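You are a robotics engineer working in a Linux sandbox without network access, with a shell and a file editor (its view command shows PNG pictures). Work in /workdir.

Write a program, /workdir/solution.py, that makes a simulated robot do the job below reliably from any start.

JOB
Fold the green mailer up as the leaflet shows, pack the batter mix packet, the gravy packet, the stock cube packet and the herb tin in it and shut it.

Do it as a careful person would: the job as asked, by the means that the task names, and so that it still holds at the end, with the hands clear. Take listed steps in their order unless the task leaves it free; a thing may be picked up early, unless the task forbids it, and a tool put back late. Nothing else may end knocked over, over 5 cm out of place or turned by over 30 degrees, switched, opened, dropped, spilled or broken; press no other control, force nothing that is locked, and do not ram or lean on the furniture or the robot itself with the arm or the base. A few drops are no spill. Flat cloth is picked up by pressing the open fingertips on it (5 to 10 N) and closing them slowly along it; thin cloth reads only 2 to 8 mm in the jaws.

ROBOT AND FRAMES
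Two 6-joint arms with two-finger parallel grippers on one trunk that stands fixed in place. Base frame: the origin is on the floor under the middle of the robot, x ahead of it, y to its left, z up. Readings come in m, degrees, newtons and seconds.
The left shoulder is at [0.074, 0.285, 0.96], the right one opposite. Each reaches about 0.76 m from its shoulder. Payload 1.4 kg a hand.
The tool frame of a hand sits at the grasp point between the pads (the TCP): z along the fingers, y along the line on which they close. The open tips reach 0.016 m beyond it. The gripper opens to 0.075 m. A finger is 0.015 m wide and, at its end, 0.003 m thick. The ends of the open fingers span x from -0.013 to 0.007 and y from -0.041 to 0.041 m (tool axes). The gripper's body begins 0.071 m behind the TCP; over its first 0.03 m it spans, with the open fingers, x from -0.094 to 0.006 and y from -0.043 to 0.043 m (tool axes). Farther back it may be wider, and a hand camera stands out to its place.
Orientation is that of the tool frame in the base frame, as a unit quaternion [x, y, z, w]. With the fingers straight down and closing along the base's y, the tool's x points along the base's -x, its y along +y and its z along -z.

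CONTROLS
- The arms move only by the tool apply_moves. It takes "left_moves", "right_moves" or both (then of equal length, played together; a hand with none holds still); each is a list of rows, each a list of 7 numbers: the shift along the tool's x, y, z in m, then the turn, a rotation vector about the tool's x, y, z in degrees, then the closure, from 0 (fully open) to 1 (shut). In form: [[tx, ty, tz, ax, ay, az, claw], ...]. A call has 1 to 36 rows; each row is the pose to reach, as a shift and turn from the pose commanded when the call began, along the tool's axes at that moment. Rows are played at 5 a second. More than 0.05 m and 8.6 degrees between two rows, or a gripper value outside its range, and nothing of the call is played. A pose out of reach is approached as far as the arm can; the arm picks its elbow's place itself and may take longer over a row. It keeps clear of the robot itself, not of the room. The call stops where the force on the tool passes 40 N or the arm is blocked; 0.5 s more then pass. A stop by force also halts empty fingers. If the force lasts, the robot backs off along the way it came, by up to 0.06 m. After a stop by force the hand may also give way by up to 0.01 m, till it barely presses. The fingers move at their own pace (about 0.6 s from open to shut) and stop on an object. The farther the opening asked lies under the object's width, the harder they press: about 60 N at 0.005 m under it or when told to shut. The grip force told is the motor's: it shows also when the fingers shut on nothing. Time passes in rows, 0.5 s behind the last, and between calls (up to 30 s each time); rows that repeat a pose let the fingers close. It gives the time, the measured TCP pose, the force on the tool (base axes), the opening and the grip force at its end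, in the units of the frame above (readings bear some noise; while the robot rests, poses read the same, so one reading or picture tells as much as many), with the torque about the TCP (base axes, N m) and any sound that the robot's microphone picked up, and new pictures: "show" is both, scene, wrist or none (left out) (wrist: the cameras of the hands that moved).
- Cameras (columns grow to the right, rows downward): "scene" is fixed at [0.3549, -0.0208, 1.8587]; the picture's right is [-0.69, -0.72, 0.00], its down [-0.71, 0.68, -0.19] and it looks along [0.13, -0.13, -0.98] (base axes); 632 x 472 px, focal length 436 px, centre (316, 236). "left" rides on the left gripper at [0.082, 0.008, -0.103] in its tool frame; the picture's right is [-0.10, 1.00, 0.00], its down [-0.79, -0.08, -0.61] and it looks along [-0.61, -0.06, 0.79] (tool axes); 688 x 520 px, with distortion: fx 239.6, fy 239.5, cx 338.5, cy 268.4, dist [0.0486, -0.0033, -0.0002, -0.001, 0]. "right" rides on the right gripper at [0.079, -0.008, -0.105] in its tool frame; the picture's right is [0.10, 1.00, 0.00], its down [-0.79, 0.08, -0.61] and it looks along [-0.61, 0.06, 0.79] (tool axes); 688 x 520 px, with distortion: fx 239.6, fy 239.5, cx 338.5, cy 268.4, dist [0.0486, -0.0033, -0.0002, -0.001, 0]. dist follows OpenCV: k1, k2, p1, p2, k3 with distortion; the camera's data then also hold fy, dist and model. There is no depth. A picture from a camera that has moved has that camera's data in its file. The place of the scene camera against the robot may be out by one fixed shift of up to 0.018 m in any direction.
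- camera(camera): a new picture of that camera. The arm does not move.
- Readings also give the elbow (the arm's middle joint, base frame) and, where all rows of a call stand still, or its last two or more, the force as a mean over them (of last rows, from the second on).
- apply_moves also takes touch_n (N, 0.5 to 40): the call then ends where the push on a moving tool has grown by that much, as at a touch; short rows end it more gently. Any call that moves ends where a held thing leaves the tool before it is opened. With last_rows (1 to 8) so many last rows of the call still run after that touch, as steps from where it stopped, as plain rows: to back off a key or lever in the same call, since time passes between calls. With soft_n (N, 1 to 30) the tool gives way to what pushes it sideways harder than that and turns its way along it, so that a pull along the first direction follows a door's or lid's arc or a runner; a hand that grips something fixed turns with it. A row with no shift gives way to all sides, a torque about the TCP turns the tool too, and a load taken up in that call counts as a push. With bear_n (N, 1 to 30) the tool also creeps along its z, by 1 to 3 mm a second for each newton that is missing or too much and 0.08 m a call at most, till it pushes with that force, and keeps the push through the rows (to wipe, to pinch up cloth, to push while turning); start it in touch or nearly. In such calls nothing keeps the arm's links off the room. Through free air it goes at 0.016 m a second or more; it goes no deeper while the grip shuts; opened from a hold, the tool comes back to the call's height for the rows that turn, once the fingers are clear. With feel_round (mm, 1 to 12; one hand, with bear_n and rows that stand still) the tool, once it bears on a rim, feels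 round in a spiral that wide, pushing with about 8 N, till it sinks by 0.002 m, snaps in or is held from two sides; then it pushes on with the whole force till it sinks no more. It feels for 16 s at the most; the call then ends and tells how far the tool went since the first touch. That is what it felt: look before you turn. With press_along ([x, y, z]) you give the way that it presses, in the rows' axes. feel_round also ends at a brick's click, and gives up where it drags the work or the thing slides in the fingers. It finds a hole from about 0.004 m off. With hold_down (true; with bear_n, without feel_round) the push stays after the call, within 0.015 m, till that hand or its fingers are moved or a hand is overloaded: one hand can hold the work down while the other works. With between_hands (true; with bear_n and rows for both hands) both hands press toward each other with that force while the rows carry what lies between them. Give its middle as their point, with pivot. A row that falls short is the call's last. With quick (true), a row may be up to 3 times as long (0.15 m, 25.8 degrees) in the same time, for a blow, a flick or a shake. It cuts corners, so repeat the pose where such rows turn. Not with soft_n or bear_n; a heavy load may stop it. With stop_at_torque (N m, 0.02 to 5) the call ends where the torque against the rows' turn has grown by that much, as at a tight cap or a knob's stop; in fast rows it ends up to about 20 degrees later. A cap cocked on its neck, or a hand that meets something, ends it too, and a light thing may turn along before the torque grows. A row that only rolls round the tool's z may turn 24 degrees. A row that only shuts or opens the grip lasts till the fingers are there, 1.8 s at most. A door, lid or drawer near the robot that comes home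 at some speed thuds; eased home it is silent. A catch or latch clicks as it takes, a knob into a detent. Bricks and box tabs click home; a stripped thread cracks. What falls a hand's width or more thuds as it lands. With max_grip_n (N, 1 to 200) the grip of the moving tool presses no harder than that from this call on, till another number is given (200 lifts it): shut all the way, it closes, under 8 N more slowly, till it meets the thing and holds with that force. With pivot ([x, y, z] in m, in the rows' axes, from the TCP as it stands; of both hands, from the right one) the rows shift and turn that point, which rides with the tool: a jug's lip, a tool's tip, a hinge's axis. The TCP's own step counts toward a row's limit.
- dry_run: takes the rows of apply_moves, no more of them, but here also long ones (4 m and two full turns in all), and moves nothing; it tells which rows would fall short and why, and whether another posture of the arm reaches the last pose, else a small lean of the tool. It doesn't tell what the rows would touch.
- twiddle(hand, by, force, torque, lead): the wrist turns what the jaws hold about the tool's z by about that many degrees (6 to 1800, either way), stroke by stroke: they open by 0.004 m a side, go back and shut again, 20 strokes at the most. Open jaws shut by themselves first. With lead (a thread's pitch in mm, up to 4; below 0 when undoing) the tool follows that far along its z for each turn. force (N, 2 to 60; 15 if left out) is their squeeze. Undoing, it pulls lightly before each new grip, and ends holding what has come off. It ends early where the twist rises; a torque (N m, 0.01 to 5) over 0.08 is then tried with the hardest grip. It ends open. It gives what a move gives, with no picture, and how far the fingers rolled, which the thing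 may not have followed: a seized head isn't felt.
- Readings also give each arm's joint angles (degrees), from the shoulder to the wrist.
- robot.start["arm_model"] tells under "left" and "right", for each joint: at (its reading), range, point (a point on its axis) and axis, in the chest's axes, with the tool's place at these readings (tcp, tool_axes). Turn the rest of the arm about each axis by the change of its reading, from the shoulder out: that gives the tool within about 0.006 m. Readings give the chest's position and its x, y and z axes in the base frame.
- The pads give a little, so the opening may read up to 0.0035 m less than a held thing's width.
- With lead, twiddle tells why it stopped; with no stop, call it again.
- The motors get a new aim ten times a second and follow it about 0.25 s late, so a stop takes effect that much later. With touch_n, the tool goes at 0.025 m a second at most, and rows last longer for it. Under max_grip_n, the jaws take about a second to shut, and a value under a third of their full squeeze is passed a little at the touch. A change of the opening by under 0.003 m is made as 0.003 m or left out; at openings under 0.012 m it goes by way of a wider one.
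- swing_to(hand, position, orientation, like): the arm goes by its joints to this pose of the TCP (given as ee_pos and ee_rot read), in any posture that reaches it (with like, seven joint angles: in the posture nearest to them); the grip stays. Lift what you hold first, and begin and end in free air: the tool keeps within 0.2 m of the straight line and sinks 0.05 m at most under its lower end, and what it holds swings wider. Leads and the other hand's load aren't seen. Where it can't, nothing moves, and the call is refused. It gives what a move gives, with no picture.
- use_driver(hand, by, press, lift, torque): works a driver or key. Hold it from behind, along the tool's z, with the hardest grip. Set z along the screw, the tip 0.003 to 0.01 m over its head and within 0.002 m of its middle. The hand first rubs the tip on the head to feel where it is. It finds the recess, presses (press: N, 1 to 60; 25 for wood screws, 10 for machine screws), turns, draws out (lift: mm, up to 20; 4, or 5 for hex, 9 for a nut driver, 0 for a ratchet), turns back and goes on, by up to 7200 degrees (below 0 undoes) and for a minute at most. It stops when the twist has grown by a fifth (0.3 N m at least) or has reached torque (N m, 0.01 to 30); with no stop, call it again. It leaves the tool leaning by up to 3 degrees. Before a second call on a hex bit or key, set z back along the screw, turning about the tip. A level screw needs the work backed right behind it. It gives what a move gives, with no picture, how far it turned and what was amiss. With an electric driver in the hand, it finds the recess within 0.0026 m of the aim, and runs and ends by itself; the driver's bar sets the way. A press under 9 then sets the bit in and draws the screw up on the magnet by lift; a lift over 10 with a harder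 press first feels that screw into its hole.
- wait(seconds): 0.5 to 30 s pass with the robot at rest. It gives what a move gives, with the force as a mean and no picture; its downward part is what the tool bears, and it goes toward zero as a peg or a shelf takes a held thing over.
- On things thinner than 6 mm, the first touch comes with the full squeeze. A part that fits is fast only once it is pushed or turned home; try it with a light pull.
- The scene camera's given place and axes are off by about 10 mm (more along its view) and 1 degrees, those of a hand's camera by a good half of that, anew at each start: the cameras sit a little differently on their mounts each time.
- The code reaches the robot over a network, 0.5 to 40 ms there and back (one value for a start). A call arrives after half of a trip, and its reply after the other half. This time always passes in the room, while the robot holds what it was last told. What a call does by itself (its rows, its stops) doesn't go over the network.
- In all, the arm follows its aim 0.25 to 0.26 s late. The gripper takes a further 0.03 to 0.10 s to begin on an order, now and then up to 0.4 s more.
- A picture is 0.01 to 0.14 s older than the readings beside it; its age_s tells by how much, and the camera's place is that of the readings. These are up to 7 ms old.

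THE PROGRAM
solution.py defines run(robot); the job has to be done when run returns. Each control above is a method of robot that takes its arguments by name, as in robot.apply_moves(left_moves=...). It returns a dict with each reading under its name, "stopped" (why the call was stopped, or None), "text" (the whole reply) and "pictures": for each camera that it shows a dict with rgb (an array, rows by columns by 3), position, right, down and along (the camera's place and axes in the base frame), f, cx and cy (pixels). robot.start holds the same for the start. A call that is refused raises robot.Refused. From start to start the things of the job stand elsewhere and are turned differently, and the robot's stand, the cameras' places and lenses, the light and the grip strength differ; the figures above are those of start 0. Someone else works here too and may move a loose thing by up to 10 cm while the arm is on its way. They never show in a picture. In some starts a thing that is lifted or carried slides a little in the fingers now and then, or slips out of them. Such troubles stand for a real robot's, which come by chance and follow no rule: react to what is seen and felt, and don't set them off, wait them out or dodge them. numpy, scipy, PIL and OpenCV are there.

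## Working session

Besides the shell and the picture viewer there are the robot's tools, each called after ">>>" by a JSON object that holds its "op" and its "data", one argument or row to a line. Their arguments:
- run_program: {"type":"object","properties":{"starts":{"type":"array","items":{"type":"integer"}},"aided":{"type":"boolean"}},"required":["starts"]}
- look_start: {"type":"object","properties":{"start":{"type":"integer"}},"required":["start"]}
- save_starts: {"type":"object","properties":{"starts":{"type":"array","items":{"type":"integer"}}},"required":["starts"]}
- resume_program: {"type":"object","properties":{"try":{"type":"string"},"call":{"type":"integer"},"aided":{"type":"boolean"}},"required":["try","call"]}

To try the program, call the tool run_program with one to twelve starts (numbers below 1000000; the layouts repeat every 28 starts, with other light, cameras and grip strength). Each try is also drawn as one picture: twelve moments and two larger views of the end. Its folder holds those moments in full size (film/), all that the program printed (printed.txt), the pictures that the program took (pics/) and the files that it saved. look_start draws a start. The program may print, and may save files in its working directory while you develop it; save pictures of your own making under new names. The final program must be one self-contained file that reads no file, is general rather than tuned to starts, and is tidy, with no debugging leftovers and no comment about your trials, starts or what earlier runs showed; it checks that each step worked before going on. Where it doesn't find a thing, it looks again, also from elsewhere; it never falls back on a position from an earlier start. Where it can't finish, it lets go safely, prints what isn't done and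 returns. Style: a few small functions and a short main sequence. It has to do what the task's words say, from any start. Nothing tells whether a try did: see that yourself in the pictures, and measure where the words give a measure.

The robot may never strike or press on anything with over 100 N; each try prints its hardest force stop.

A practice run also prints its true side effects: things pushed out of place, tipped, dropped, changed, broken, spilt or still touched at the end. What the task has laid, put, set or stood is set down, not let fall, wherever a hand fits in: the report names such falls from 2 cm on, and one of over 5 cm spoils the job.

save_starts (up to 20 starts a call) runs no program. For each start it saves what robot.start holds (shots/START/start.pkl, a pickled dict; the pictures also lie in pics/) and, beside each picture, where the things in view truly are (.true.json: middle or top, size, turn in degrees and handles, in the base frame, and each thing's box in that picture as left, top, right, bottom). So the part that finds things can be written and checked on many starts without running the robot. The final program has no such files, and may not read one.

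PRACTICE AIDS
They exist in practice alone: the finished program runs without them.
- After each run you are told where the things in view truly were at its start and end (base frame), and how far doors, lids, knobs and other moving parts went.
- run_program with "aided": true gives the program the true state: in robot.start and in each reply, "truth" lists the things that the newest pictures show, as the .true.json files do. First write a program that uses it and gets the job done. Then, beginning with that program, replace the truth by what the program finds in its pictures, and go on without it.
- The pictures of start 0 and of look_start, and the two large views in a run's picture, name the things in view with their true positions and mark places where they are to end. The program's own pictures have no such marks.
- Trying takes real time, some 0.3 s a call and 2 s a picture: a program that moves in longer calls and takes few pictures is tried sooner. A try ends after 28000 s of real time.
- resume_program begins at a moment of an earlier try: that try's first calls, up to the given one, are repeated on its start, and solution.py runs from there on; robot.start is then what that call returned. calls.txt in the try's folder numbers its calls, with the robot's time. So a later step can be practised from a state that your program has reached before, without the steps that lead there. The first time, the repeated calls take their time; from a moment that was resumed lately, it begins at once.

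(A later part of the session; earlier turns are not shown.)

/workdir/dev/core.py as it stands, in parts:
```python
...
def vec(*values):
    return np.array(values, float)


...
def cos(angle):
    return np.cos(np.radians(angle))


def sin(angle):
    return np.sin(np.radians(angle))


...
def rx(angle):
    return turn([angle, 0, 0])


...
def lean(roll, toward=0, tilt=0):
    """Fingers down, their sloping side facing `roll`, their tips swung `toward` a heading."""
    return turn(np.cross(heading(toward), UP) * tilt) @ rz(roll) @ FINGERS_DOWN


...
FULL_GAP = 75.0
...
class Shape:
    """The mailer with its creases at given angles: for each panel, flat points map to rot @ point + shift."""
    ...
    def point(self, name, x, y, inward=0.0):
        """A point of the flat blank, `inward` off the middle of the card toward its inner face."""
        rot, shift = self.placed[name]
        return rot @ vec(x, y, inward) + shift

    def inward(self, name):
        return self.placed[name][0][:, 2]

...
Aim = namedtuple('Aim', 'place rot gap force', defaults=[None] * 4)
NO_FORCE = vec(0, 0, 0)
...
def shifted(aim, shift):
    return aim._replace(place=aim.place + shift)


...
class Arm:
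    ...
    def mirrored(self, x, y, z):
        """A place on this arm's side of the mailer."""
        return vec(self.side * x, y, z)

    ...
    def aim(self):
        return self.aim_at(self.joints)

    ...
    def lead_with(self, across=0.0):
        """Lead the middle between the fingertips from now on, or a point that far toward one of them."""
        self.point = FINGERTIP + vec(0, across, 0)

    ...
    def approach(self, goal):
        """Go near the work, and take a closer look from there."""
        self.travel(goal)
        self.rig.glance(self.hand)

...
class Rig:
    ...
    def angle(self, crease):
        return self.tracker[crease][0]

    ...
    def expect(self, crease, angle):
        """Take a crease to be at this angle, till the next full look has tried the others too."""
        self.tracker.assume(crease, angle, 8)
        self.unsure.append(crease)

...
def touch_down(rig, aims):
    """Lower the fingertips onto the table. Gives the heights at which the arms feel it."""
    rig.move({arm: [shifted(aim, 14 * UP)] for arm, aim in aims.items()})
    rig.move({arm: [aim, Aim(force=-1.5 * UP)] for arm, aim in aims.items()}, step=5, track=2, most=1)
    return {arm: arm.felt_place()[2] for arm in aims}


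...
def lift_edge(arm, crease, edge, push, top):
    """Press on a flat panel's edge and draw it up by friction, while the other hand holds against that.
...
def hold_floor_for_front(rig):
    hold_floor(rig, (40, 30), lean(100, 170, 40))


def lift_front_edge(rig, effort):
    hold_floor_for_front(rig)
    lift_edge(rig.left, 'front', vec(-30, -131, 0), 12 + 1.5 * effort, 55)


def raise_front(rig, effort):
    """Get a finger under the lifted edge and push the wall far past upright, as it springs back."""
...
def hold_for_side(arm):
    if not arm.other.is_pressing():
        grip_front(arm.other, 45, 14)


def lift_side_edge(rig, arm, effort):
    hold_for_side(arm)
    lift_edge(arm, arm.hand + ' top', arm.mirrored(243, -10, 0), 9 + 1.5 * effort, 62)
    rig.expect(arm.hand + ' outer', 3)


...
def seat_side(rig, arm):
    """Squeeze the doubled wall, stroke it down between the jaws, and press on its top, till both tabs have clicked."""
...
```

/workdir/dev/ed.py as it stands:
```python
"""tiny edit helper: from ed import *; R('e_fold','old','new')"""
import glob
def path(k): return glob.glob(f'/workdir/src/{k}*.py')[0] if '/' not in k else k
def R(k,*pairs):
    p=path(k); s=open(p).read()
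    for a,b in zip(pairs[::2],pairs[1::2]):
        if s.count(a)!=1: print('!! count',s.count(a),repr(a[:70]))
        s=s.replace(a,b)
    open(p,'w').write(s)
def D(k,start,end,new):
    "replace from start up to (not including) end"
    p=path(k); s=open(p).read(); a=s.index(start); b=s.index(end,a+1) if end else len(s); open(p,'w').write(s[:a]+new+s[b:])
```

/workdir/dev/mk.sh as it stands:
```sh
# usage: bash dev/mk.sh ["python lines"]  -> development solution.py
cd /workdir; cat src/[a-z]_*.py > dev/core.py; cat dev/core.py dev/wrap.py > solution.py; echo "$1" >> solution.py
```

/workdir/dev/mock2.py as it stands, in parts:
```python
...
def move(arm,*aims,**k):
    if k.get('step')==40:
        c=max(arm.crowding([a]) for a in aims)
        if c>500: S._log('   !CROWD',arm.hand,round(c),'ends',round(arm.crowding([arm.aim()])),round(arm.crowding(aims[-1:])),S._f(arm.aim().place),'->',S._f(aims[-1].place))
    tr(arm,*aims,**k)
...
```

```bash
cd /workdir; sed -n '223,230p;281,324p' dev/ops.py | cut -c1-250; echo; grep -n "roll\|under\|squeeze\|lift\|seat" runs/072_start21/log.txt | tail -22 | cut -c1-220; echo; cat runs/079_start21/log.txt | cut -c1-220 | head -50
```

```text
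def edge_lift(b,s,holder,Y=-10,f=8,top=42):
    h='left' if s<0 else 'right'; b.use(h,0); R=lean(90,90+90*s,10); X=np.array([s,1,1]); F0=b.F[holder].copy()
    goto(b,h,X*(262,Y,90),R,1); b.mv('over',**{h:(X*(260,Y,14),None,None)})
    b.mv('down',step=5,track=2,cap=1,**{h:[(X*(260,Y,0),None,None),(None,None,None,(0,0,-2))]}); z=b.tipm(h)[0][2]
    b.mv('in',step=4,fstep=2,**{h:[(X*(246,Y,z),None,None,X*(-2,0,-2)),(None,None,None,X*(-f,0,-1.5))],holder:[(None,None,None),(None,None,None,F0+X*(f*.6,0,0))]})
    x=s*b.tipm(h)[0][0]
    for A in((3,6,10),(15,20,25),(31,37,top)):
        b.mv(f'lift{A[-1]}',step=6,hold=0,fstep=3,**{h:[(X*(x-135*(1-cosd(a)),Y,z+135*sind(a)),None,None,X*(-np.interp(a,[15,40],[f,3]),0,np.interp(a,[0,10,40],[0,2.5,1]))) for a in A],holder:[(None,None,None,F0+X*(np.interp(a,[15,40],[f,3])*.6,0,0))
def edge_lift2(b,s,holder,Y=-10,f=8):
    h='left' if s<0 else 'right'; b.use(h,0); R=lean(90,90+90*s,10); X=np.array([s,1,1]); F0=b.F[holder].copy()
    goto(b,h,X*(262,Y,90),R,1); b.mv('over',**{h:(X*(260,Y,14),None,None)})
    b.mv('down',step=5,track=2,cap=1,**{h:[(X*(260,Y,0),None,None),(None,None,None,(0,0,-2))]}); z=b.tipm(h)[0][2]
    b.mv('in',step=4,fstep=2,**{h:[(X*(246,Y,z),None,None,X*(-2,0,-2)),(None,None,None,X*(-f,0,-1.5))],holder:[(None,None,None),(None,None,None,F0+X*(f*.6,0,0))]})
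    x=s*b.tipm(h)[0][0]
    for W in(((1,8,f,.7),(2,16,f,1.5),(4,26,f,2)),((8,37,f,1),(14,47,f,0)),((22,55,7,-1),(31,61,6,-1.5)),((42,65,5,-2),)*4):
        b.mv(f'lift{W[-1][0]}',step=6,hold=0,fstep=3,**{h:[(X*(x-dx,Y,z+dz),lean(90,90+90*s,10+dx/4),None,X*(-fx,0,fz)) for dx,dz,fx,fz in W],holder:[(None,None,None,F0+X*(w[2]*.6,0,0)) for w in W]})
    b.mv('off',step=10,fstep=5,**{h:[(b.aim[h][0]+X*(15,0,-20),None,None,(0,0,0)),(X*(262,Y,30),None,None)],holder:(None,None,None,F0)})
def roll5(s,T0,Y=-12,beta=28):
    n='RL'[s<0]; out=[]
    def pt(O,T,I,l,al,g,f=0):
        A={n+'O':O,n+'T':T,n+'I':I}; R,t=place(A)[n+'I']; Rt=rx(beta*min(1,O/60))@lean(90,90+90*s,al)
        return (R@[s*(180+l),Y,-2]+t-s*g/2*Rt[:,1],Rt,1-g/75,f*R[:,2])
    out.append([pt(O,np.interp(O,[0,30],[T0,max(T0,35)]),np.interp(O,[0,15],[0,9]),42,np.interp(O,[0,70],[40,24]),0,np.interp(O,[0,20],[0,2.5])) for O in (0,10,20,30,45)])
    out.append([pt(O,max(T0,35),8,40,24,np.interp(O,[45,90],[0,40]),2.5) for O in (60,75,90)])
    out.append([pt(90,T,10,40,np.interp(T,[50,100],[24,15]),np.interp(T,[20,80],[50,66]),4) for T in (45,60,75,90)])
    out.append([pt(90,90,I,np.interp(I,[10,55],[40,52]),np.interp(I,[10,75],[15,0]),np.interp(I,[10,40,60,88],[66,60,44,16]),3) for I in (25,40,55,70,88)])
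    return out
def side_wall5(b,s,T0):
    h='left' if s<0 else 'right'; W=roll5(s,T0); b.use(h,0); P,R=W[0][0][:2]; X=np.array([s,1,1])
    b.mv('pre',step=12,track=3,**{h:[(X*(262,P[1],max(8,P[2]-8)),R,1),(X*(240,P[1],max(8,P[2]-8)),R,1)]},max_grip_n=15)
    for i,w in enumerate(W): b.mv(f'roll{i}',step=10,turn=8,track=2,hold=0,**{h:w})
    b.mv('squeeze',hold=12,keep=False,max_grip_n=30,**{h:(None,None,1,(0,0,0))})
def roll6(s,Y=-12,beta=28):
    n='RL'[s<0]; out=[]
    def pt(O,T,I,l,al,g,f=0):
        A={n+'O':O,n+'T':T,n+'I':I}; R,t=place(A)[n+'I']; Rt=rx(beta)@lean(90,90+90*s,al)
        return (R@[s*(180+l),Y,-2]+t-s*g/2*Rt[:,1],Rt,1-g/75,f*R[:,2])
    def po(O,r,al,f):
        R,t=place({n+'O':O})[n+'O']; Rt=rx(beta*np.clip((O-30)/60,0,1))@lean(90,90+90*s,al)
        return (R@[s*(108+r),Y,-4]+t,Rt,1,f*R[:,2])
    out.append([po(3.5,125,42,0),po(5,92,42,0)])
    out.append([po(12,84,42,2),po(22,68,40,4),po(32,56,38,5)])
    out.append([po(O,54,np.interp(O,[30,90],[38,25]),4) for O in (45,60,75,90)])
    out.append([po(90,72,25,3),pt(90,35,8,25,24,30,4),pt(90,45,10,40,24,55,4)])
    out.append([pt(90,T,10,40,np.interp(T,[50,100],[24,15]),np.interp(T,[20,80],[50,66]),4) for T in (58,72,86,100)])
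    out.append([pt(90,np.interp(I,[50,88],[100,92]),I,np.interp(I,[10,55],[40,52]),np.interp(I,[10,75],[15,0]),np.interp(I,[10,40,60,88],[66,60,44,16]),3) for I in (25,40,55,70,88)])
    return out
def side_wall6(b,s):
    h='left' if s<0 else 'right'; W=roll6(s); b.use(h,0); P,R=W[0][0][:2]; X=np.array([s,1,1])
    b.mv('pre',step=12,track=3,**{h:(X*(258,P[1],9),R,1)},max_grip_n=15)
    for i,w in enumerate(W): b.mv(f'roll{i}',step=10,turn=8,track=2,hold=0,**{h:w})
    b.play({h:[(*b.cmd[h],1)]*8},'squeeze',max_grip_n=25)

32:#207 under | l(-110 211.8 3.7) e(-2 0 0) r(0 0 0) F(1 -3 1) g75 | M(0 0 1 y1 t0) F=90.9 LW=27.3 RFe=-29.9 RT=-0.3 RI=0.8  
121:#335 lift10 | l(-102 21.4 27.8) e(1 -5 -3) r(-1 0 0) F(-6 -1 21) g2 | r(237 -10.1 26.0) e(-2 0 3) r(0 0 0) F(7 -1 0) g0 | M(0 0 1 y-0 t0) B=89.4 LW=18.9 LFe=88 LBe=90.5 LO=0.4 RO=2.3 LT=-0.4 RT=8.8 LI=0.5 RI=8.5  
122:#336 lift25 | l(-102 21.5 27.8) e(0 -5 -3) r(-1 0 0) F(-4 -1 21) g2 | r(222 -10.2 59.1) e(-6 0 3) r(0 1 0) F(4 0 1) g0 | M(0 0 1 y-0 t0) B=89.4 LW=18.9 LFe=88 LBe=90.6 LO=0.4 RO=8.7 LT=-0.4 RT=21.6 LI=0.5 RI=14.6  
123:#337 lift42 | l(-103 21.2 27.6) e(0 -5 -3) r(-1 0 0) F(-2 -2 23) g2 | r(201 -10.1 90.6) e(-5 0 1) r(0 1 0) F(2 0 -1) g0 | M(0 0 1 y-0 t0) B=89.4 LW=18.9 LFe=88 LBe=90.5 LO=0.4 RO=25.1 LT=-0.4 RT=24.1 LI=0.5 RI=13.7  
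124:#340 under | r(206 -11.4 81.3) e(9 1 -2) r(0 -2 -1) F(3 1 2) g0 | M(0 0 1 y-0 t0) B=89.3 LW=18.9 LFe=88 LBe=90.5 LO=0.4 RO=21.7 LT=-0.4 RT=23.9 LI=0.5 RI=12.7  
125:#344 roll4 | r(155 -10.1 105.0) e(-3 1 1) r(0 1 0) F(3 -1 1) g11 | M(0 0 1 y-0 t0) LW=18.9 LFe=88 RFe=90.3 LBe=90.4 LO=0.4 RO=50.5 LT=-0.4 RT=32 RI=9  
126:#348 roll8 | r(112 -11.7 100.6) e(3 -4 -2) r(-1 -1 0) F(2 -1 2) g40 | M(0 0 1 y-0 t0) LFe=88 RFe=90.3 LBe=90.4 RBe=89.8 LO=0.4 RO=87.5 LT=-0.4 RT=26.2 RI=5.9  
127:#350 roll10 | r(98 -10.8 81.5) e(0 -5 -5) r(-1 0 0) F(3 -2 3) g56 | M(0 0 1 y-0 t0) LFe=88 RFe=90.3 LBe=90.4 RBe=90.2 LO=0.4 RO=90.4 LT=-0.4 RT=52.8 RI=11.6  
128:#352 roll12 | r(96 -10.6 62.8) e(4 -4 -4) r(-1 -1 0) F(2 -2 3) g64 | M(0 0 1 y-0 t0) LFe=88 RFe=90.3 LBe=90.4 RBe=90.2 LO=0.4 RO=90.4 LT=-0.4 RT=83.7 RI=10.8  
129:#354 roll14 | r(95 -1.3 50.5) e(0 6 4) r(1 0 -1) F(1 -1 4) g64 | M(0 0 1 y-0 t0) LFe=87.9 RFe=90.2 LBe=90.4 RBe=90 LO=0.4 RO=89.4 LT=-0.4 RT=98.6 RI=14.8  
130:#355 roll15 | r(91 -1.0 44.6) e(-4 8 8) r(2 1 0) F(1 0 3) g64 | M(0 0 1 y-0 t0) LW=18.9 LFe=88 RFe=90.1 LBe=90.4 RBe=89.9 LO=0.4 RO=89.4 LT=-0.4 RT=98.7 RI=21.5  
131:#356 roll16 | r(101 -4.3 27.5) e(2 6 1) r(1 0 -1) F(1 -1 2) g59 | M(0 0 1 y-0 t0) LW=18.9 LFe=87.9 RFe=89.7 LBe=90.4 RBe=89.7 LO=0.4 RO=89.3 LT=-0.4 RT=98.5 RI=49.1  
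132:#357 roll17 | r(104 -9.0 19.0) e(3 2 1) r(1 0 0) F(0 1 2) g47 | M(0 0 1 y-0 t0) LW=18.9 LFe=87.9 RFe=89.5 LBe=90.4 RBe=89.5 LO=0.4 RO=89.1 LT=-0.4 RT=98 RI=63.3  
133:#358 roll18 | r(99 -9.8 18.9) e(-5 2 3) r(0 1 0) F(-1 0 1) g33 | M(2 -0 2 y-0 t0) LW=18.9 LFe=87.5 RFe=89.5 LBe=90.1 RBe=89.5 LO=0.4 RO=89.1 LT=-0.4 RT=97.9 RI=63.4  
134:#359 roll19 | r(99 -8.8 18.7) e(-8 3 4) r(0 2 0) F(-1 0 2) g26 | M(3 1 1 y-0 t0) LW=18.9 LFe=87.1 RFe=89.5 LBe=89.8 RBe=89.5 LO=0.4 RO=89.1 LT=-0.4 RT=96.3 RI=65.6  
135:#360 squeeze | r(100 -8.5 19.1) e(-7 4 5) r(1 1 0) F(2 -1 7) g23 | M(3 1 1 y-0 t0) LW=18.9 LFe=87.1 RFe=89.6 LBe=89.8 RBe=89.6 LO=0.4 RO=89.5 LT=-0.4 RT=86.9 RI=78.2  

#406  | l(-262 -12.1 128.0) e(0 -2 -2) r(0 0 0) F(0 0 0) g0 | M(0 0 2 y-0 t0) F=89.1 B=89.2 Lid=-1 LFe=85.3 RBe=89.6 RO=89.6 LT=31.2 RT=80.3 LI=1.3 RI=99  
#407 jump | l(-153 -8.7 157.6) e(-3 -9 -7) r(-3 2 -2) F(-1 1 0) g0 | M(0 0 2 y-0 t0) F=89.1 B=89.2 LW=18.7 LFe=85.3 LBe=89.5 RBe=89.6 RO=89.6 RT=80.3 LI=1.3 RI=99  
#408 goto | l(-155 0.3 162.6) e(-5 0 -2) r(-1 1 1) F(-1 2 0) g0 | M(0 0 2 y-0 t0) F=89.1 B=89.2 LW=18.7 LFe=85.3 LBe=89.5 RBe=89.6 RO=89.6 RT=80.3 LI=1.3 RI=99  
#412 wing | l(-141 103.4 148.4) e(-3 1 0) r(0 0 0) F(0 -3 0) g0 | M(0 0 1 y-0 t0) F=89.1 B=85.2 Lid=-5.9 Tuck=-1.2 LW=-20.2 LBe=89.5 RBe=89.6 RO=89.6 RT=80.3 RI=99  
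#413 both | l(-141 103.4 148.2) e(-3 1 0) r(0 0 0) F(0 -4 0) g0 | r(46 -72.2 37.3) e(1 -2 -4) r(-1 0 0) F(1 0 15) g2 | M(0 0 1 y-0 t0) F=89.1 B=85.2 Lid=-5.9 Tuck=-1.2 LW=-20.2 LFe=85.3 LBe=89.5 RO=89.6 RT=80.3 RI=99  
#414 wait | l(-141 103.4 148.3) e(-3 1 0) r(0 0 0) F(0 -2 0) g0 | r(46 -72.2 37.3) e(1 -2 -4) r(-1 0 0) F(1 -1 13) g2 | M(0 0 1 y-0 t0) F=89.1 B=85.2 Lid=-5.9 Tuck=-1.2 LW=-20.2 LFe=85.3 LBe=89.5 RO=89.6 RT=80.3 RI=99  
#415 back | l(-170 2.2 166.6) e(0 2 2) r(1 0 0) F(-1 2 1) g0 | M(0 0 2 y-0 t0) F=89.2 B=87.3 Lid=-1.3 LW=-3.4 LFe=85.3 LBe=89.5 RO=89.6 RT=80.3 LI=1.3 RI=99  
#416 both | l(-170 1.4 166.3) e(0 1 1) r(0 0 0) F(1 1 0) g0 | r(46 -72.2 37.3) e(1 -2 -4) r(-1 0 0) F(1 0 14) g2 | M(0 0 2 y-0 t0) F=89.2 B=87.3 Lid=-1.3 LW=-3.4 LFe=85.3 LBe=89.5 RO=89.6 RT=80.3 LI=1.3 RI=99  
#417  | l(-262 -11.2 88.8) e(0 -1 -1) r(0 0 0) F(2 -3 1) g0 | M(0 0 2 y-0 t0) F=89.2 B=87.3 Lid=-1.3 LFe=85.3 RO=89.6 LT=31.2 RT=80.3 LI=1.3 RI=99  
#420 pre | l(-258 -12.2 6.7) e(0 0 -2) r(0 0 0) F(-1 0 1) g0 | M(0 0 2 y-0 t0) F=89.2 B=87.4 Lid=-1.3 LFe=85.3 RO=89.6 LT=31.2 RT=80.3 LI=1.3 RI=99  
#424 roll0 | l(-209 -9.3 6.8) e(-9 3 1) r(1 1 1) F(-7 0 3) g0 | M(0 0 2 y-0 t0) F=89.2 B=87.4 LFe=85.3 LBe=89.5 RO=89.6 LT=31.9 RT=80.3 LI=1.3 RI=99  
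#428 roll1 | l(-162 -15.5 30.0) e(-4 -4 2) r(-1 1 0) F(-10 -1 2) g0 | M(6 2 1 y-1 t0) F=89.4 B=87.6 LFe=85.3 LBe=89.5 LO=17.4 RO=89.6 LT=51.2 RT=80.3 LI=2.1 RI=99  
#432 roll2 | l(-107 -16.3 54.2) e(5 -4 -1) r(-1 -1 -1) F(-2 1 0) g0 | M(8 2 2 y-1 t0) F=90.1 LW=-3.4 LFe=89.2 LBe=89.5 LO=82.1 RO=89.6 LT=31.2 RT=80.3 LI=1.1 RI=99  
#435 roll3 | l(-103 -11.3 80.2) e(-6 -5 -6) r(-1 2 0) F(-2 -1 -1) g55 | M(8 2 2 y-1 t0) F=90 LW=-3.4 LFe=90 LBe=90.3 LO=90.4 RO=89.6 LT=46.6 RT=80.3 LI=4 RI=99  
#439 roll4 | l(-93 -3.4 48.1) e(2 5 2) r(1 -1 0) F(1 -1 5) g66 | M(8 2 1 y-1 t0) F=89.8 LW=-3.4 LFe=90 LBe=90.2 LO=90.4 RO=89.6 LT=99.7 RT=80.3 LI=16.4 RI=99  
#442 roll5 | l(-96 -5.7 18.9) e(12 6 4) r(2 -3 -1) F(4 -1 7) g36 | M(7 2 1 y-1 t0) F=89.8 B=87.7 LFe=89.6 LBe=89.5 LO=89.1 RO=89.6 LT=98 RT=80.3 LI=63.3 RI=99  
#443 squeeze | l(-94 -5.8 18.7) e(14 6 4) r(1 -3 -1) F(2 -3 9) g25 | M(6 2 1 y-1 t0) F=89.8 B=87.7 LFe=89.6 LBe=89.5 LO=89.2 RO=89.6 LT=93.9 RT=80.3 LI=68.8 RI=99  
#444 both | l(-94 -5.8 18.7) e(14 6 4) r(1 -3 -1) F(3 -3 8) g25 | r(50 -72.2 37.2) e(5 -2 -4) r(-1 -1 -1) F(1 0 12) g2 | M(6 2 1 y-1 t0) F=89.8 LFe=89.6 LBe=89.5 RBe=89.6 LO=89.1 RO=89.6 LT=93.5 RT=80.3 LI=69.4 RI=99  
#445 loose | l(-95 -5.7 18.8) e(12 6 4) r(2 -3 -1) F(0 -3 8) g21 | M(6 2 1 y-1 t0) F=89.8 LFe=89.5 LBe=89.5 RBe=89.6 LO=89 RO=89.6 LT=82.5 RT=80.3 LI=85 RI=99  
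#446 up | l(-102 -13.5 26.8) e(0 0 0) r(0 0 0) F(0 0 0) g18 | M(4 -1 3 y1 t1) F=91.1 LFe=89.6 LBe=89.6 RBe=89.6 LO=89.7 RO=89.7 LT=80 RT=80.3 LI=99.3 RI=99 STOP stopped in row 2 (left hand): the held thing left the tool;
#447 seat | l(-101 -11.6 25.7) e(4 -2 4) r(0 -1 0) F(0 -6 10) g9 | M(4 -1 2 y-0 t0) F=90.1 LFe=89.6 LBe=89.6 RBe=89.6 LO=89.7 RO=89.7 LT=81 RT=80.3 LI=99.3 RI=99  ['heard: click, click']
#448 open | l(-103 -11.3 20.3) e(2 -1 -2) r(0 -1 0) F(0 -1 0) g37 | M(4 -1 2 y-0 t0) F=90 LFe=89.6 LBe=89.6 RBe=89.6 LO=89.6 RO=89.6 LT=81.1 RT=80.3 LI=98.2 RI=99  
#449 both | l(-103 -11.2 20.3) e(2 -1 -2) r(0 -1 0) F(0 -1 0) g37 | r(46 -70.6 41.3) e(0 0 0) r(0 0 0) F(0 0 0) g2 | M(4 -1 2 y-0 t0) F=90 LW=-3.4 LFe=89.6 LBe=89.6 LO=89.6 RO=89.6 LT=81.1 RT=80.3 LI=98.2 RI=99  
#450 up | l(-103 -23.9 97.4) e(1 -2 -3) r(0 0 0) F(-1 0 -1) g37 | M(4 -1 2 y-0 t0) F=90 LW=-3.4 LFe=89.6 LBe=89.6 LO=89.6 RO=89.6 LT=81.1 RT=80.3 LI=98.2 RI=99  
#451 turn | l(-104 -12.6 104.3) e(0 -1 -1) r(0 0 0) F(0 0 0) g37 | M(4 -1 2 y-0 t0) F=90 LW=-3.4 LFe=89.6 LBe=89.6 LO=89.6 RO=89.6 LT=81.1 RT=80.3 LI=98.2 RI=99  
#452 both | l(-104 -12.5 104.5) e(0 -1 -1) r(0 0 0) F(0 0 0) g37 | r(46 -70.7 41.3) e(0 0 0) r(0 0 0) F(0 0 0) g2 | M(4 -1 2 y-0 t0) F=90 Lid=-0.9 LW=-3.4 LBe=89.6 LO=89.6 RO=89.6 LT=81.1 RT=80.3 LI=98.2 RI=99  
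#457 down | l(-102 -8.4 67.7) e(0 0 -2) r(0 0 0) F(-1 -1 2) g37 | M(4 -1 2 y-0 t0) F=90 B=89.3 LW=-3.4 LBe=89.6 LO=89.7 RO=89.6 LT=81.1 RT=80.3 LI=98.2 RI=99  
#458 both | l(-102 -8.4 67.7) e(0 0 -2) r(0 0 0) F(0 0 2) g37 | r(46 -70.7 41.3) e(0 0 0) r(0 0 0) F(1 -1 -1) g2 | M(4 -1 2 y-0 t0) F=90 B=89.3 LW=-3.4 LBe=89.6 LO=89.7 RO=89.6 LT=81.1 RT=80.3 LI=98.2 RI=99  
#459 press8 | l(-103 -8.7 67.3) e(-1 -1 -3) r(0 0 0) F(0 -1 5) g37 | M(4 -1 2 y-0 t0) F=90 B=89.3 LW=-3.4 LBe=89.6 LO=89.6 RO=89.6 LT=81.1 RT=80.3 LI=98.2 RI=99  
#460 press14 | l(-103 -9.1 66.8) e(-1 -1 -3) r(-1 1 0) F(-1 0 14) g37 | M(4 -1 2 y-0 t0) F=90 B=89.4 LW=-3.4 LBe=89.6 LO=89.7 RO=89.6 LT=81.1 RT=80.3 LI=98.2 RI=99  
#461 release | l(-161 -29.9 148.4) e(1 -2 -2) r(0 0 0) F(1 1 0) g37 | M(4 -1 2 y-0 t0) F=90 B=89.4 LW=-3.4 LBe=89.6 LO=89.6 RO=89.6 LT=81.1 RT=80.3 LI=98.2 RI=99  
#462 unload | r(46 -70.8 41.3) e(0 0 0) r(0 0 0) F(0 0 1) g2 | M(4 -1 1 y-0 t0) F=90 B=89.4 LW=-3.4 LBe=89.6 LO=89.6 RO=89.6 LT=81.1 RT=80.3 LI=98.2 RI=99  
#463 open | r(47 -70.6 41.3) e(0 0 0) r(0 0 0) F(-1 -1 -1) g30 | M(4 -1 1 y-0 t0) F=90 B=89.4 LW=-3.4 LBe=89.6 LO=89.6 RO=89.6 LT=81.1 RT=80.3 LI=98.2 RI=99  
#464 up | r(51 -73.0 122.9) e(4 -2 -8) r(-1 -1 0) F(0 -1 -1) g30 | M(4 -1 1 y-0 t0) F=90 Lid=-0.9 LW=-3.4 LO=89.6 RO=89.6 LT=81.1 RT=80.3 LI=98.2 RI=99  
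#465 both | l(-160 -30.5 148.4) e(2 -3 -2) r(0 0 0) F(1 0 -1) g37 | r(52 -73.4 122.5) e(5 -3 -8) r(-1 -1 0) F(1 0 -2) g30 | M(4 -1 1 y-0 t0) F=90 LW=-3.4 LFe=89.6 LO=89.6 RO=89.6 LT=81.1 RT=80.3 LI=98.2 RI=99  
```

View /workdir/runs/094_start9/film/11_469s.png

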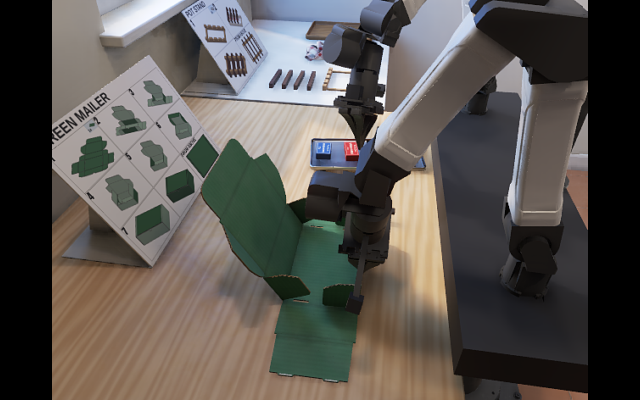

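```bash
cd /workdir; for r in 076 077 078; do echo == $r; grep -n "lift\|roll\|pre \|off \| in " runs/${r}_start21/log.txt | sed -E 's/ r\([-0-9 ]+\) F/ F/g; s/(F|B|Lid|Tuck|LW|RW|LFe|RFe|LBe|RBe|RO|RT|RI)=[-0-9.]+ //g' | cut -c1-170; done
```

```text
== 076
4:#392 in | l(-236 -7.7 4.3) e(10 2 1) F(-6 0 0) g0 | r(100 -12.7 67.2) e(-2 -5 -3) F(3 -2 23) g37 | M(0 0 1 y-0 t0) LO=0.3 LT=-0.4 LI=0.4  
5:#393 lift4 | l(-230 -7.8 32.2) e(2 2 3) F(-8 2 0) g0 | r(100 -12.7 67.2) e(-2 -5 -3) F(5 -4 22) g37 | M(0 0 1 y-0 t0) LO=2.3 LT=10.7 LI=10.4  
6:#394 lift14 | l(-212 -8.1 55.9) e(10 2 5) F(-6 2 3) g0 | r(100 -12.6 67.2) e(-2 -5 -3) F(4 -3 22) g37 | M(0 0 1 y-0 t0) LT=33.9 LI=18  
7:#395 lift31 | l(-193 -8.4 67.4) e(12 2 3) F(-3 1 2) g0 | r(101 -12.0 67.1) e(-1 -4 -3) F(3 -2 23) g37 | M(0 0 1 y-0 t0) LT=52.4 LI=18  
8:#396 lift42 | l(-182 -8.4 71.0) e(12 2 3) F(-2 0 2) g0 | r(101 -11.5 67.2) e(-1 -3 -3) F(2 -2 23) g37 | M(0 0 1 y-0 t0) LT=62.6 LI=18  
9:#397 off | l(-260 -12.9 29.3) e(2 -3 -1) F(1 -1 0) g0 | r(104 -11.2 66.8) e(2 -3 -3) F(-1 -2 23) g37 | M(0 0 2 y-0 t0) LT=29.3 LI=6.3  
11:#401 pre | l(-238 -11.0 15.9) e(2 1 0) F(-2 2 -1) g0 | M(0 0 2 y-0 t0) LT=29.3 LI=6.3  
12:#409 roll0 | l(-157 -11.3 98.5) e(1 1 2) F(-4 0 1) g0 | M(9 -0 44 y-0 t23) LO=-2.7 LT=40.2 LI=9  
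13:#413 roll1 | l(-97 -10.2 92.8) e(-1 -2 -3) F(0 0 1) g40 | M(35 24 97 y-17 t63) LO=-0.5  
14:#417 roll2 | l(-99 -5.1 52.7) e(-6 2 -1) F(-1 0 1) g67 | M(35 24 97 y-17 t63)  
15:#421 roll3 | l(-105 -8.6 17.4) e(0 3 3) F(1 0 0) g29 | M(35 24 97 y-17 t63)  
== 077
9:#399 in | l(-236 -6.9 4.2) e(10 3 1) F(-5 2 1) g0 | r(43 -69.4 38.4) e(-2 -2 -3) F(5 -1 14) g2 | M(0 3 2 y-0 t0) LO=0.3 LT=-0.4 LI=0.4  
10:#400 lift4 | l(-231 -6.6 32.1) e(1 3 3) F(-6 1 -1) g0 | r(43 -69.3 38.4) e(-2 -2 -3) F(4 -1 14) g2 | M(0 3 2 y-0 t0) LO=4 LT=8.9 LI=8.6  
11:#401 lift14 | l(-221 -6.7 52.9) e(1 3 2) F(-6 0 2) g0 | r(43 -69.3 38.4) e(-2 -2 -3) F(5 0 14) g2 | M(0 3 2 y-0 t0) LO=6.6 LT=18 LI=14.7  
12:#402 lift31 | l(-193 -7.5 67.8) e(13 3 3) F(-3 2 3) g0 | r(43 -69.3 38.4) e(-2 -2 -3) F(2 -1 14) g2 | M(0 3 2 y-0 t0) LT=55.7 LI=14.9  
13:#403 lift42 | l(-183 -7.6 71.0) e(12 2 3) F(-2 1 1) g0 | r(43 -69.3 38.2) e(-2 -2 -3) F(4 -1 14) g2 | M(0 3 2 y-0 t0) LT=65.6 LI=13.6  
14:#404 off | l(-261 -10.4 28.3) e(1 0 -2) F(2 -2 1) g0 | r(46 -69.3 37.6) e(1 -2 -4) F(1 -1 13) g2 | M(0 3 2 y-0 t0) LT=31.2 LI=1.3  
16:#408 pre | l(-239 -9.1 19.6) e(1 3 3) F(-1 2 -2) g0 | M(0 3 2 y-0 t0) LT=31.2 LI=1.3  
17:#415 roll0 | l(-157 -11.9 96.2) e(1 0 0) F(-2 0 1) g0 | M(0 3 2 y-0 t0) LO=24.2 LT=62.5 LI=9.1  
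18:#419 roll1 | l(-101 -7.3 94.8) e(-5 1 -1) F(-1 0 0) g40 | M(0 3 2 y-0 t0) LO=25.5 LT=94 LI=9.9  
19:#423 roll2 | l(-96 -7.1 52.5) e(-3 0 -1) F(-1 0 1) g64 | M(0 3 2 y-0 t0) LO=10.7 LT=43.8  
20:#427 roll3 | l(-106 -7.7 16.6) e(0 4 2) F(0 0 1) g23 | M(0 4 2 y-0 t0) LO=10.7 LT=43.8  
== 078
1:#407 pre | l(-258 -12.5 9.5) e(0 -1 1) F(2 -2 0) g0 | M(0 0 2 y-0 t0) LT=31.2 LI=1.3  
2:#411 roll0 | l(-209 -9.4 6.9) e(-9 3 1) F(-6 1 1) g0 | M(0 0 2 y-0 t0) LT=31.8 LI=1.3  
3:#415 roll1 | l(-164 -14.0 29.0) e(-6 -2 1) F(-11 -1 2) g0 | M(5 2 2 y-1 t0) LO=16.1 LT=52.4 LI=2  
4:#419 roll2 | l(-111 -12.2 54.8) e(1 0 -1) F(-5 2 0) g0 | M(7 1 3 y-1 t2) LO=77.4 LT=15.8 LI=-3.4  
5:#422 roll3 | l(-121 -9.2 74.6) e(-24 -2 -12) F(-8 0 -5) g54 | M(10 3 3 y-2 t2) LO=90.4 LT=9.6 LI=-7.9  
6:#426 roll4 | l(-111 11.4 67.1) e(0 0 0) F(-3 -2 4) g66 | M(28 11 1 y-6 t0) LO=90.5 LT=27.3 LI=-18.5 STOP stopped in row 1 (left hand): the force on the tool passed its 
7:#429 roll5 | l(-99 28.5 69.2) e(0 0 0) F(-4 -4 6) g62 | M(41 22 1 y-10 t0) LO=90.3 LT=32.2 LI=-16.9 STOP stopped in row 2 (left hand): the force on the tool passed its 
```

```bash
cd /workdir; cp -r src src_094; cd dev; python3 - <<'E'
from ed import *
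D('e','def lift_edge(','# ---------------------------------------------------------------- the front and back walls','''def tip_up(arm, pivot, angle):
    """Lift the gripped front wall, so that the mailer tips about a line across it. Gives the aim that sets it down."""
    held, line = arm.aim(), vec(0, pivot, 0)
    arm.move(Aim(force=NO_FORCE), Aim(line + rx(-angle) @ (held.place - line), rx(-angle) @ held.rot),
             step=12, force_step=5, track=4, hold=2)
    return held


''')
D('e','def lift_front_edge(','def raise_front(','''def lift_front_edge(rig, effort):
    """Press on the flat wall's edge and draw it up by friction, while the other hand holds against that.

    The finger leaves the table slowly, so that it has slid against the edge before it rises.
    """
    def lifting(angle):
        force = vec(0, np.interp(angle, [45, 66], [1, 0.7]), np.interp(angle, [0, 22, 66], [0.1, 0.27, -0.27]))
        return Aim(edge + 61.5 * vec(0, 1 - cos(angle), sin(angle)), force=(12 + 1.5 * effort) * force)

    def with_counter(aims):
        return {arm: aims, rig.right: [Aim(force=holding - vec(0, 0.6 * aim.force[1], 0)) for aim in aims]}

    hold_floor_for_front(rig)
    arm, holding = rig.left, rig.right.aim().force
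    arm.lead_with(-FULL_GAP / 2)
    arm.approach(Aim(vec(-30, -140, 70), lean(0, 90, 8), FULL_GAP))
    edge = vec(-30, -128, touch_down(rig, {arm: Aim(vec(-30, -140, 0))})[arm])
    rig.expect('front', 25)
    rig.move(with_counter([Aim(edge, force=vec(0, 3, -1.5))]), step=4, hold=0)
    rig.move(with_counter([lifting(0), lifting(8)]), step=0.7, force_step=1, hold=0)
    rig.move(with_counter([*map(lifting, np.linspace(14, 55, 7))]), step=5, force_step=3, hold=5)
    rig.move(with_counter([Aim(lifting(55).place - vec(0, 15, 20), force=NO_FORCE),
                           Aim(edge + vec(0, -18, 35), force=NO_FORCE)]), step=10, force_step=5, hold=0)
    arm.move(Aim(edge + vec(0, -10, 80)), hold=0)


''')
D('e','def lift_side_edge(','def seat_side(','''def pushing_side(arm, outer_angle, top_angle, inner_angle, tilt, gap, force):
    """The jaws across a side wall, one finger pushing on its inner wall, the hand leaning clear of the lid."""
    inner = arm.hand + ' inner'
    shape = Shape({arm.hand + ' outer': outer_angle, arm.hand + ' top': top_angle, inner: inner_angle})
    rot = rx(np.interp(outer_angle, [30, 75], [0, 28])) @ lean(90, 90 + 90 * arm.side, tilt)
    place = shape.point(inner, arm.side * 222, np.interp(outer_angle, [30, 75], [-35, -12]), -2)
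    return Aim(place - arm.side * gap / 2 * rot[:, 1], rot, gap, force * shape.inward(inner))


SIDE_RAISING = ((30, 10, 8, 42, 0, 2), (45, 12, 9, 33, 0, 2), (60, 14, 9, 27, 15, 2.5))
SIDE_BENDING = ((75, 15, 10, 24, 30, 2.5), (90, 18, 10, 25, 42, 4), (90, 35, 10, 24, 54, 5), (90, 52, 10, 24, 59, 4),
                (90, 70, 10, 20, 64, 4), (90, 86, 10, 18, 66, 4), (90, 100, 10, 15, 66, 4), (90, 100, 25, 12, 63, 3),
                (90, 96, 42, 8, 58, 3), (90, 90, 60, 5, 46, 3), (90, 86, 78, 1, 32, 3))


def crease_outer_wall(rig, arm, effort):
    """Tip the mailer to get a finger under its flat side, and raise that part of the way."""
    under = pushing_side(arm, 4.5, 0, 0, 50, 0, 0)
    hold_for_side(arm)
    arm.approach(shifted(under, arm.mirrored(45, 0, 55)))
    arm.move(shifted(under, arm.mirrored(40, 0, 2)), step=15, track=3)
    held = tip_up(arm.other, 66.5, 17 + 2 * effort)
    arm.move(shifted(under, arm.mirrored(-4 * effort, 0, 0)), step=10, track=3, most=2)
    rig.expect(arm.hand + ' outer', 30)
    rig.move({arm: [pushing_side(arm, 10, 4, 3, 50, 0, 2)], arm.other: [held]}, step=8, force_step=3)
    arm.move(*(pushing_side(arm, *row) for row in SIDE_RAISING), step=10, track=3, hold=4)
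    arm.move(pushing_side(arm, 35, 0, 0, 42, 0, 0), Aim(arm.mirrored(260, -30, 50)), Aim(arm.mirrored(265, -30, 120)),
             step=20, turn_step=8, force_step=4, hold=0)


def roll_side(rig, arm):
    """Push the side up by its inner wall, and bend that over the ears between the open jaws."""
    under = pushing_side(arm, np.clip(rig.angle(arm.hand + ' outer') - 20, 4.5, 25), 0, 0, 46, 0, 0)
    arm.approach(under._replace(place=arm.mirrored(270, -35, 90)))
    arm.move(shifted(under, arm.mirrored(35, 0, 5)), grip=15, hold=0)
    arm.move(under, *(pushing_side(arm, *row) for row in SIDE_RAISING + SIDE_BENDING),
             step=10, turn_step=8, track=2, hold=0)


''')
E
cd ..; cat dev/mock2.py | head -60; bash dev/mk.sh "RESUME='/workdir/runs/092_start9/st/266.pkl'; STOP=r' [2]\$|wings'; VERBOSE=('roll_side','crease_outer')"
```

```text
"""offline kinematic check of the dev solution.py: python3 dev/mock2.py START"""
import sys,os,pickle,importlib.util,numpy as np
from scipy.spatial.transform import Rotation as Rot
sp=importlib.util.spec_from_file_location('sol','/workdir/solution.py'); S=importlib.util.module_from_spec(sp); sp.loader.exec_module(S)
class Mock:
    class Refused(Exception): pass
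    def __init__(s,st):
        s.start=pickle.load(open(f'/workdir/shots/{st}/start.pkl','rb'))
        if S.RESUME: s.start.update(pickle.load(open(S.RESUME,'rb'))[0]['reply']); s.start.pop('truth',0); s.start.pop('heard',0)
        s.P={h:S.read_pose(s.start,h) for h in S.SIDE}; s.c={h:0 for h in s.P}; s.t=0; s.n=0; s.pics=0
    def reply(s):
        r=dict(s.start); r['clock']=s.t; r['text']=''
        for h,(p,R) in s.P.items(): r[h+'_ee_pos']=list(p/1000); r[h+'_ee_rot']=list(Rot.from_matrix(R).as_quat()); r[h+'_finger_gap']=0.075*(1-s.c[h])
        return r
    def apply_moves(s,**kw):
        s.n+=1
        for h in s.P:
            rows=kw.get(h+'_moves')
            if rows is None: continue
            assert 1<=len(rows)<=36; p0,R0=s.P[h]; n=len(rows); worst=99
            for row in rows:
                p,R=p0+R0@np.array(row[:3])*1000,R0@S.turn(row[3:6])
                if np.linalg.norm(p-s.P[h][0])>50 or np.linalg.norm(S.turn_between(R,s.P[h][1]))>8.6: S._log('ROW TOO LONG',h)
                assert 0<=row[6]<=1; s.P[h]=(p,R); s.c[h]=row[6]
                m,r=S.arm_balls(h,S.joints_for(h,p,R),75*(1-row[6])); worst=min(worst,(S.box_distance(m,*S.TRUNK)-r)[6:].min())
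            if worst<5: S._log('   !TRUNK',h,round(worst))
        s.t+=0.5+0.2*n; return s.reply()
    def wait(s,seconds): s.n+=1; s.t+=seconds; return s.reply()
def look(rig):
    m.pics+=3; rig.touched,rig.unsure=False,[]; rig.clicks.update(left=2,right=2); return [S.View('scene',m.start['pictures']['scene'],m.start)]
def glance(rig,h): m.pics+=1
S.Rig.look,S.Rig.glance=look,glance
tr=S.Arm.move
def move(arm,*aims,**k):
    if k.get('step')==40:
        c=max(arm.crowding([a]) for a in aims)
        if c>500: S._log('   !CROWD',arm.hand,round(c),'ends',round(arm.crowding([arm.aim()])),round(arm.crowding(aims[-1:])),S._f(arm.aim().place),'->',S._f(aims[-1].place))
    tr(arm,*aims,**k)
S.Arm.move=move
os.makedirs('/tmp/mock',exist_ok=True); os.chdir('/tmp/mock')
if os.path.exists('log.txt'): os.remove('log.txt')
m=Mock(int(sys.argv[1])); S.run(m); print('mock done',m.n,'calls',m.pics,'pictures',round(m.t),'s')
```

>>> {"op": "resume_program", "data": {
  "try": "092_start9",
  "call": 266,
  "aided": true
}}

```text
start 9: the program ran to its end; ended at 577 s after 142 calls; force stops 0; side effects: kit box left back ear is still touched; kit box left front ear is still touched; picture: runs/095_start9/film.png
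truly, at the start (base frame, m): green mailer middle [0.304, 0.133, 0.741], turned -74.0 degrees; batter mix packet middle [0.22, -0.234, 0.755], turned 101.0 degrees; green mailer inside top [0.307, 0.134, 0.743], turned -74.0 degrees; gravy packet middle [0.293, -0.224, 0.754], turned 96.0 degrees; stock cube packet middle [0.366, -0.213, 0.753], turned 100.0 degrees; herb tin middle [0.44, -0.202, 0.754], turned 95.0 degrees; green mailer front wall middle [0.209, 0.105, 0.741], turned to 0.0 degrees (shut 90.0, open 0.0); green mailer right front ear middle [0.248, -0.024, 0.741], turned to -0.0 degrees (shut 90.0, open 0.0); green mailer right outer wall middle [0.343, -0.003, 0.741], turned to 0.0 degrees (shut 90.0, open 0.0); small steel tray middle [0.327, -0.219, 0.746], turned 98.0 degrees; green mailer right wall top middle [0.353, -0.037, 0.741], turned to 0.0 degrees (shut 90.0, open 0.0); green mailer back wall middle [0.399, 0.161, 0.741], turned to -0.0 degrees (shut 90.0, open 0.0); green mailer right inner wall middle [0.363, -0.071, 0.741], turned to 0.0 degrees (shut 90.0, open 0.0); green mailer right back ear middle [0.435, 0.031, 0.741], turned to 0.0 degrees (shut 90.0, open 0.0); green mailer left front ear middle [0.172, 0.234, 0.741], turned to -0.0 degrees (shut 90.0, open 0.0); green mailer left outer wall middle [0.264, 0.268, 0.741], turned to 0.0 degrees (shut 90.0, open 0.0)
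truly, at the end (base frame, m): green mailer middle [0.372, 0.208, 0.741], turned -92.0 degrees; green mailer inside top [0.376, 0.208, 0.743], turned -92.0 degrees; gravy packet middle [0.293, -0.224, 0.754], turned 96.0 degrees; stock cube packet middle [0.366, -0.213, 0.753], turned 100.0 degrees; herb tin middle [0.44, -0.202, 0.754], turned 95.0 degrees; green mailer left back ear middle [0.415, 0.312, 0.775], turned to 88.7 degrees (shut 90.0, open 0.0); green mailer left front ear middle [0.339, 0.319, 0.774], turned to 81.9 degrees (shut 90.0, open 0.0); green mailer left outer wall middle [0.378, 0.349, 0.742], turned to 0.3 degrees (shut 90.0, open 0.0); green mailer left wall top middle [0.379, 0.385, 0.742], turned to 0.0 degrees (shut 90.0, open 0.0); green mailer left lid wing middle [0.443, 0.325, 0.873], turned to 22.6 degrees (shut 90.0, open 0.0); green mailer left inner wall middle [0.381, 0.42, 0.742], turned to 0.0 degrees (shut 90.0, open 0.0); green mailer back wall middle [0.441, 0.205, 0.774], turned to 86.1 degrees (shut 90.0, open 0.0); green mailer front wall middle [0.304, 0.211, 0.774], turned to 87.9 degrees (shut 90.0, open 0.0); green mailer right lid wing middle [0.442, 0.084, 0.873], turned to 0.0 degrees (shut 90.0, open 0.0); green mailer right wall top middle [0.365, 0.038, 0.759], turned to 93.6 degrees (shut 90.0, open 0.0); green mailer lid middle [0.447, 0.205, 0.871], turned to 0.0 degrees (shut 90.0, open 0.0)
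truly, parts that move: green mailer front wall turns from 90 (shut) to 0 (open) degrees: 0 at the start, 0 to 91.4 on the way, 87.9 at the end; green mailer right front ear turns from 90 (shut) to 0 (open) degrees: -0 at the start, -0 to 93.9 on the way, 91.3 at the end; green mailer right outer wall turns from 90 (shut) to 0 (open) degrees: 0 at the start, 0 to 90.4 on the way, 12.2 at the end; green mailer right wall top turns from 90 (shut) to 0 (open) degrees: 0 at the start, -0.7 to 108.7 on the way, 93.6 at the end; green mailer back wall turns from 90 (shut) to 0 (open) degrees: -0 at the start, -0 to 89.4 on the way, 86.1 at the end; green mailer right inner wall turns from 90 (shut) to 0 (open) degrees: 0 at the start, -0.5 to 89.6 on the way, 89.4 at the end; green mailer right back ear turns from 90 (shut) to 0 (open) degrees: 0 at the start, 0 to 90 on the way, 86.3 at the end; green mailer left front ear turns from 90 (shut) to 0 (open) degrees: -0 at the start, -0 to 87.4 on the way, 81.9 at the end
Stopped in fold_side: a pose was out of reach
== #408 fold_side right 2 t=577 real=409
```

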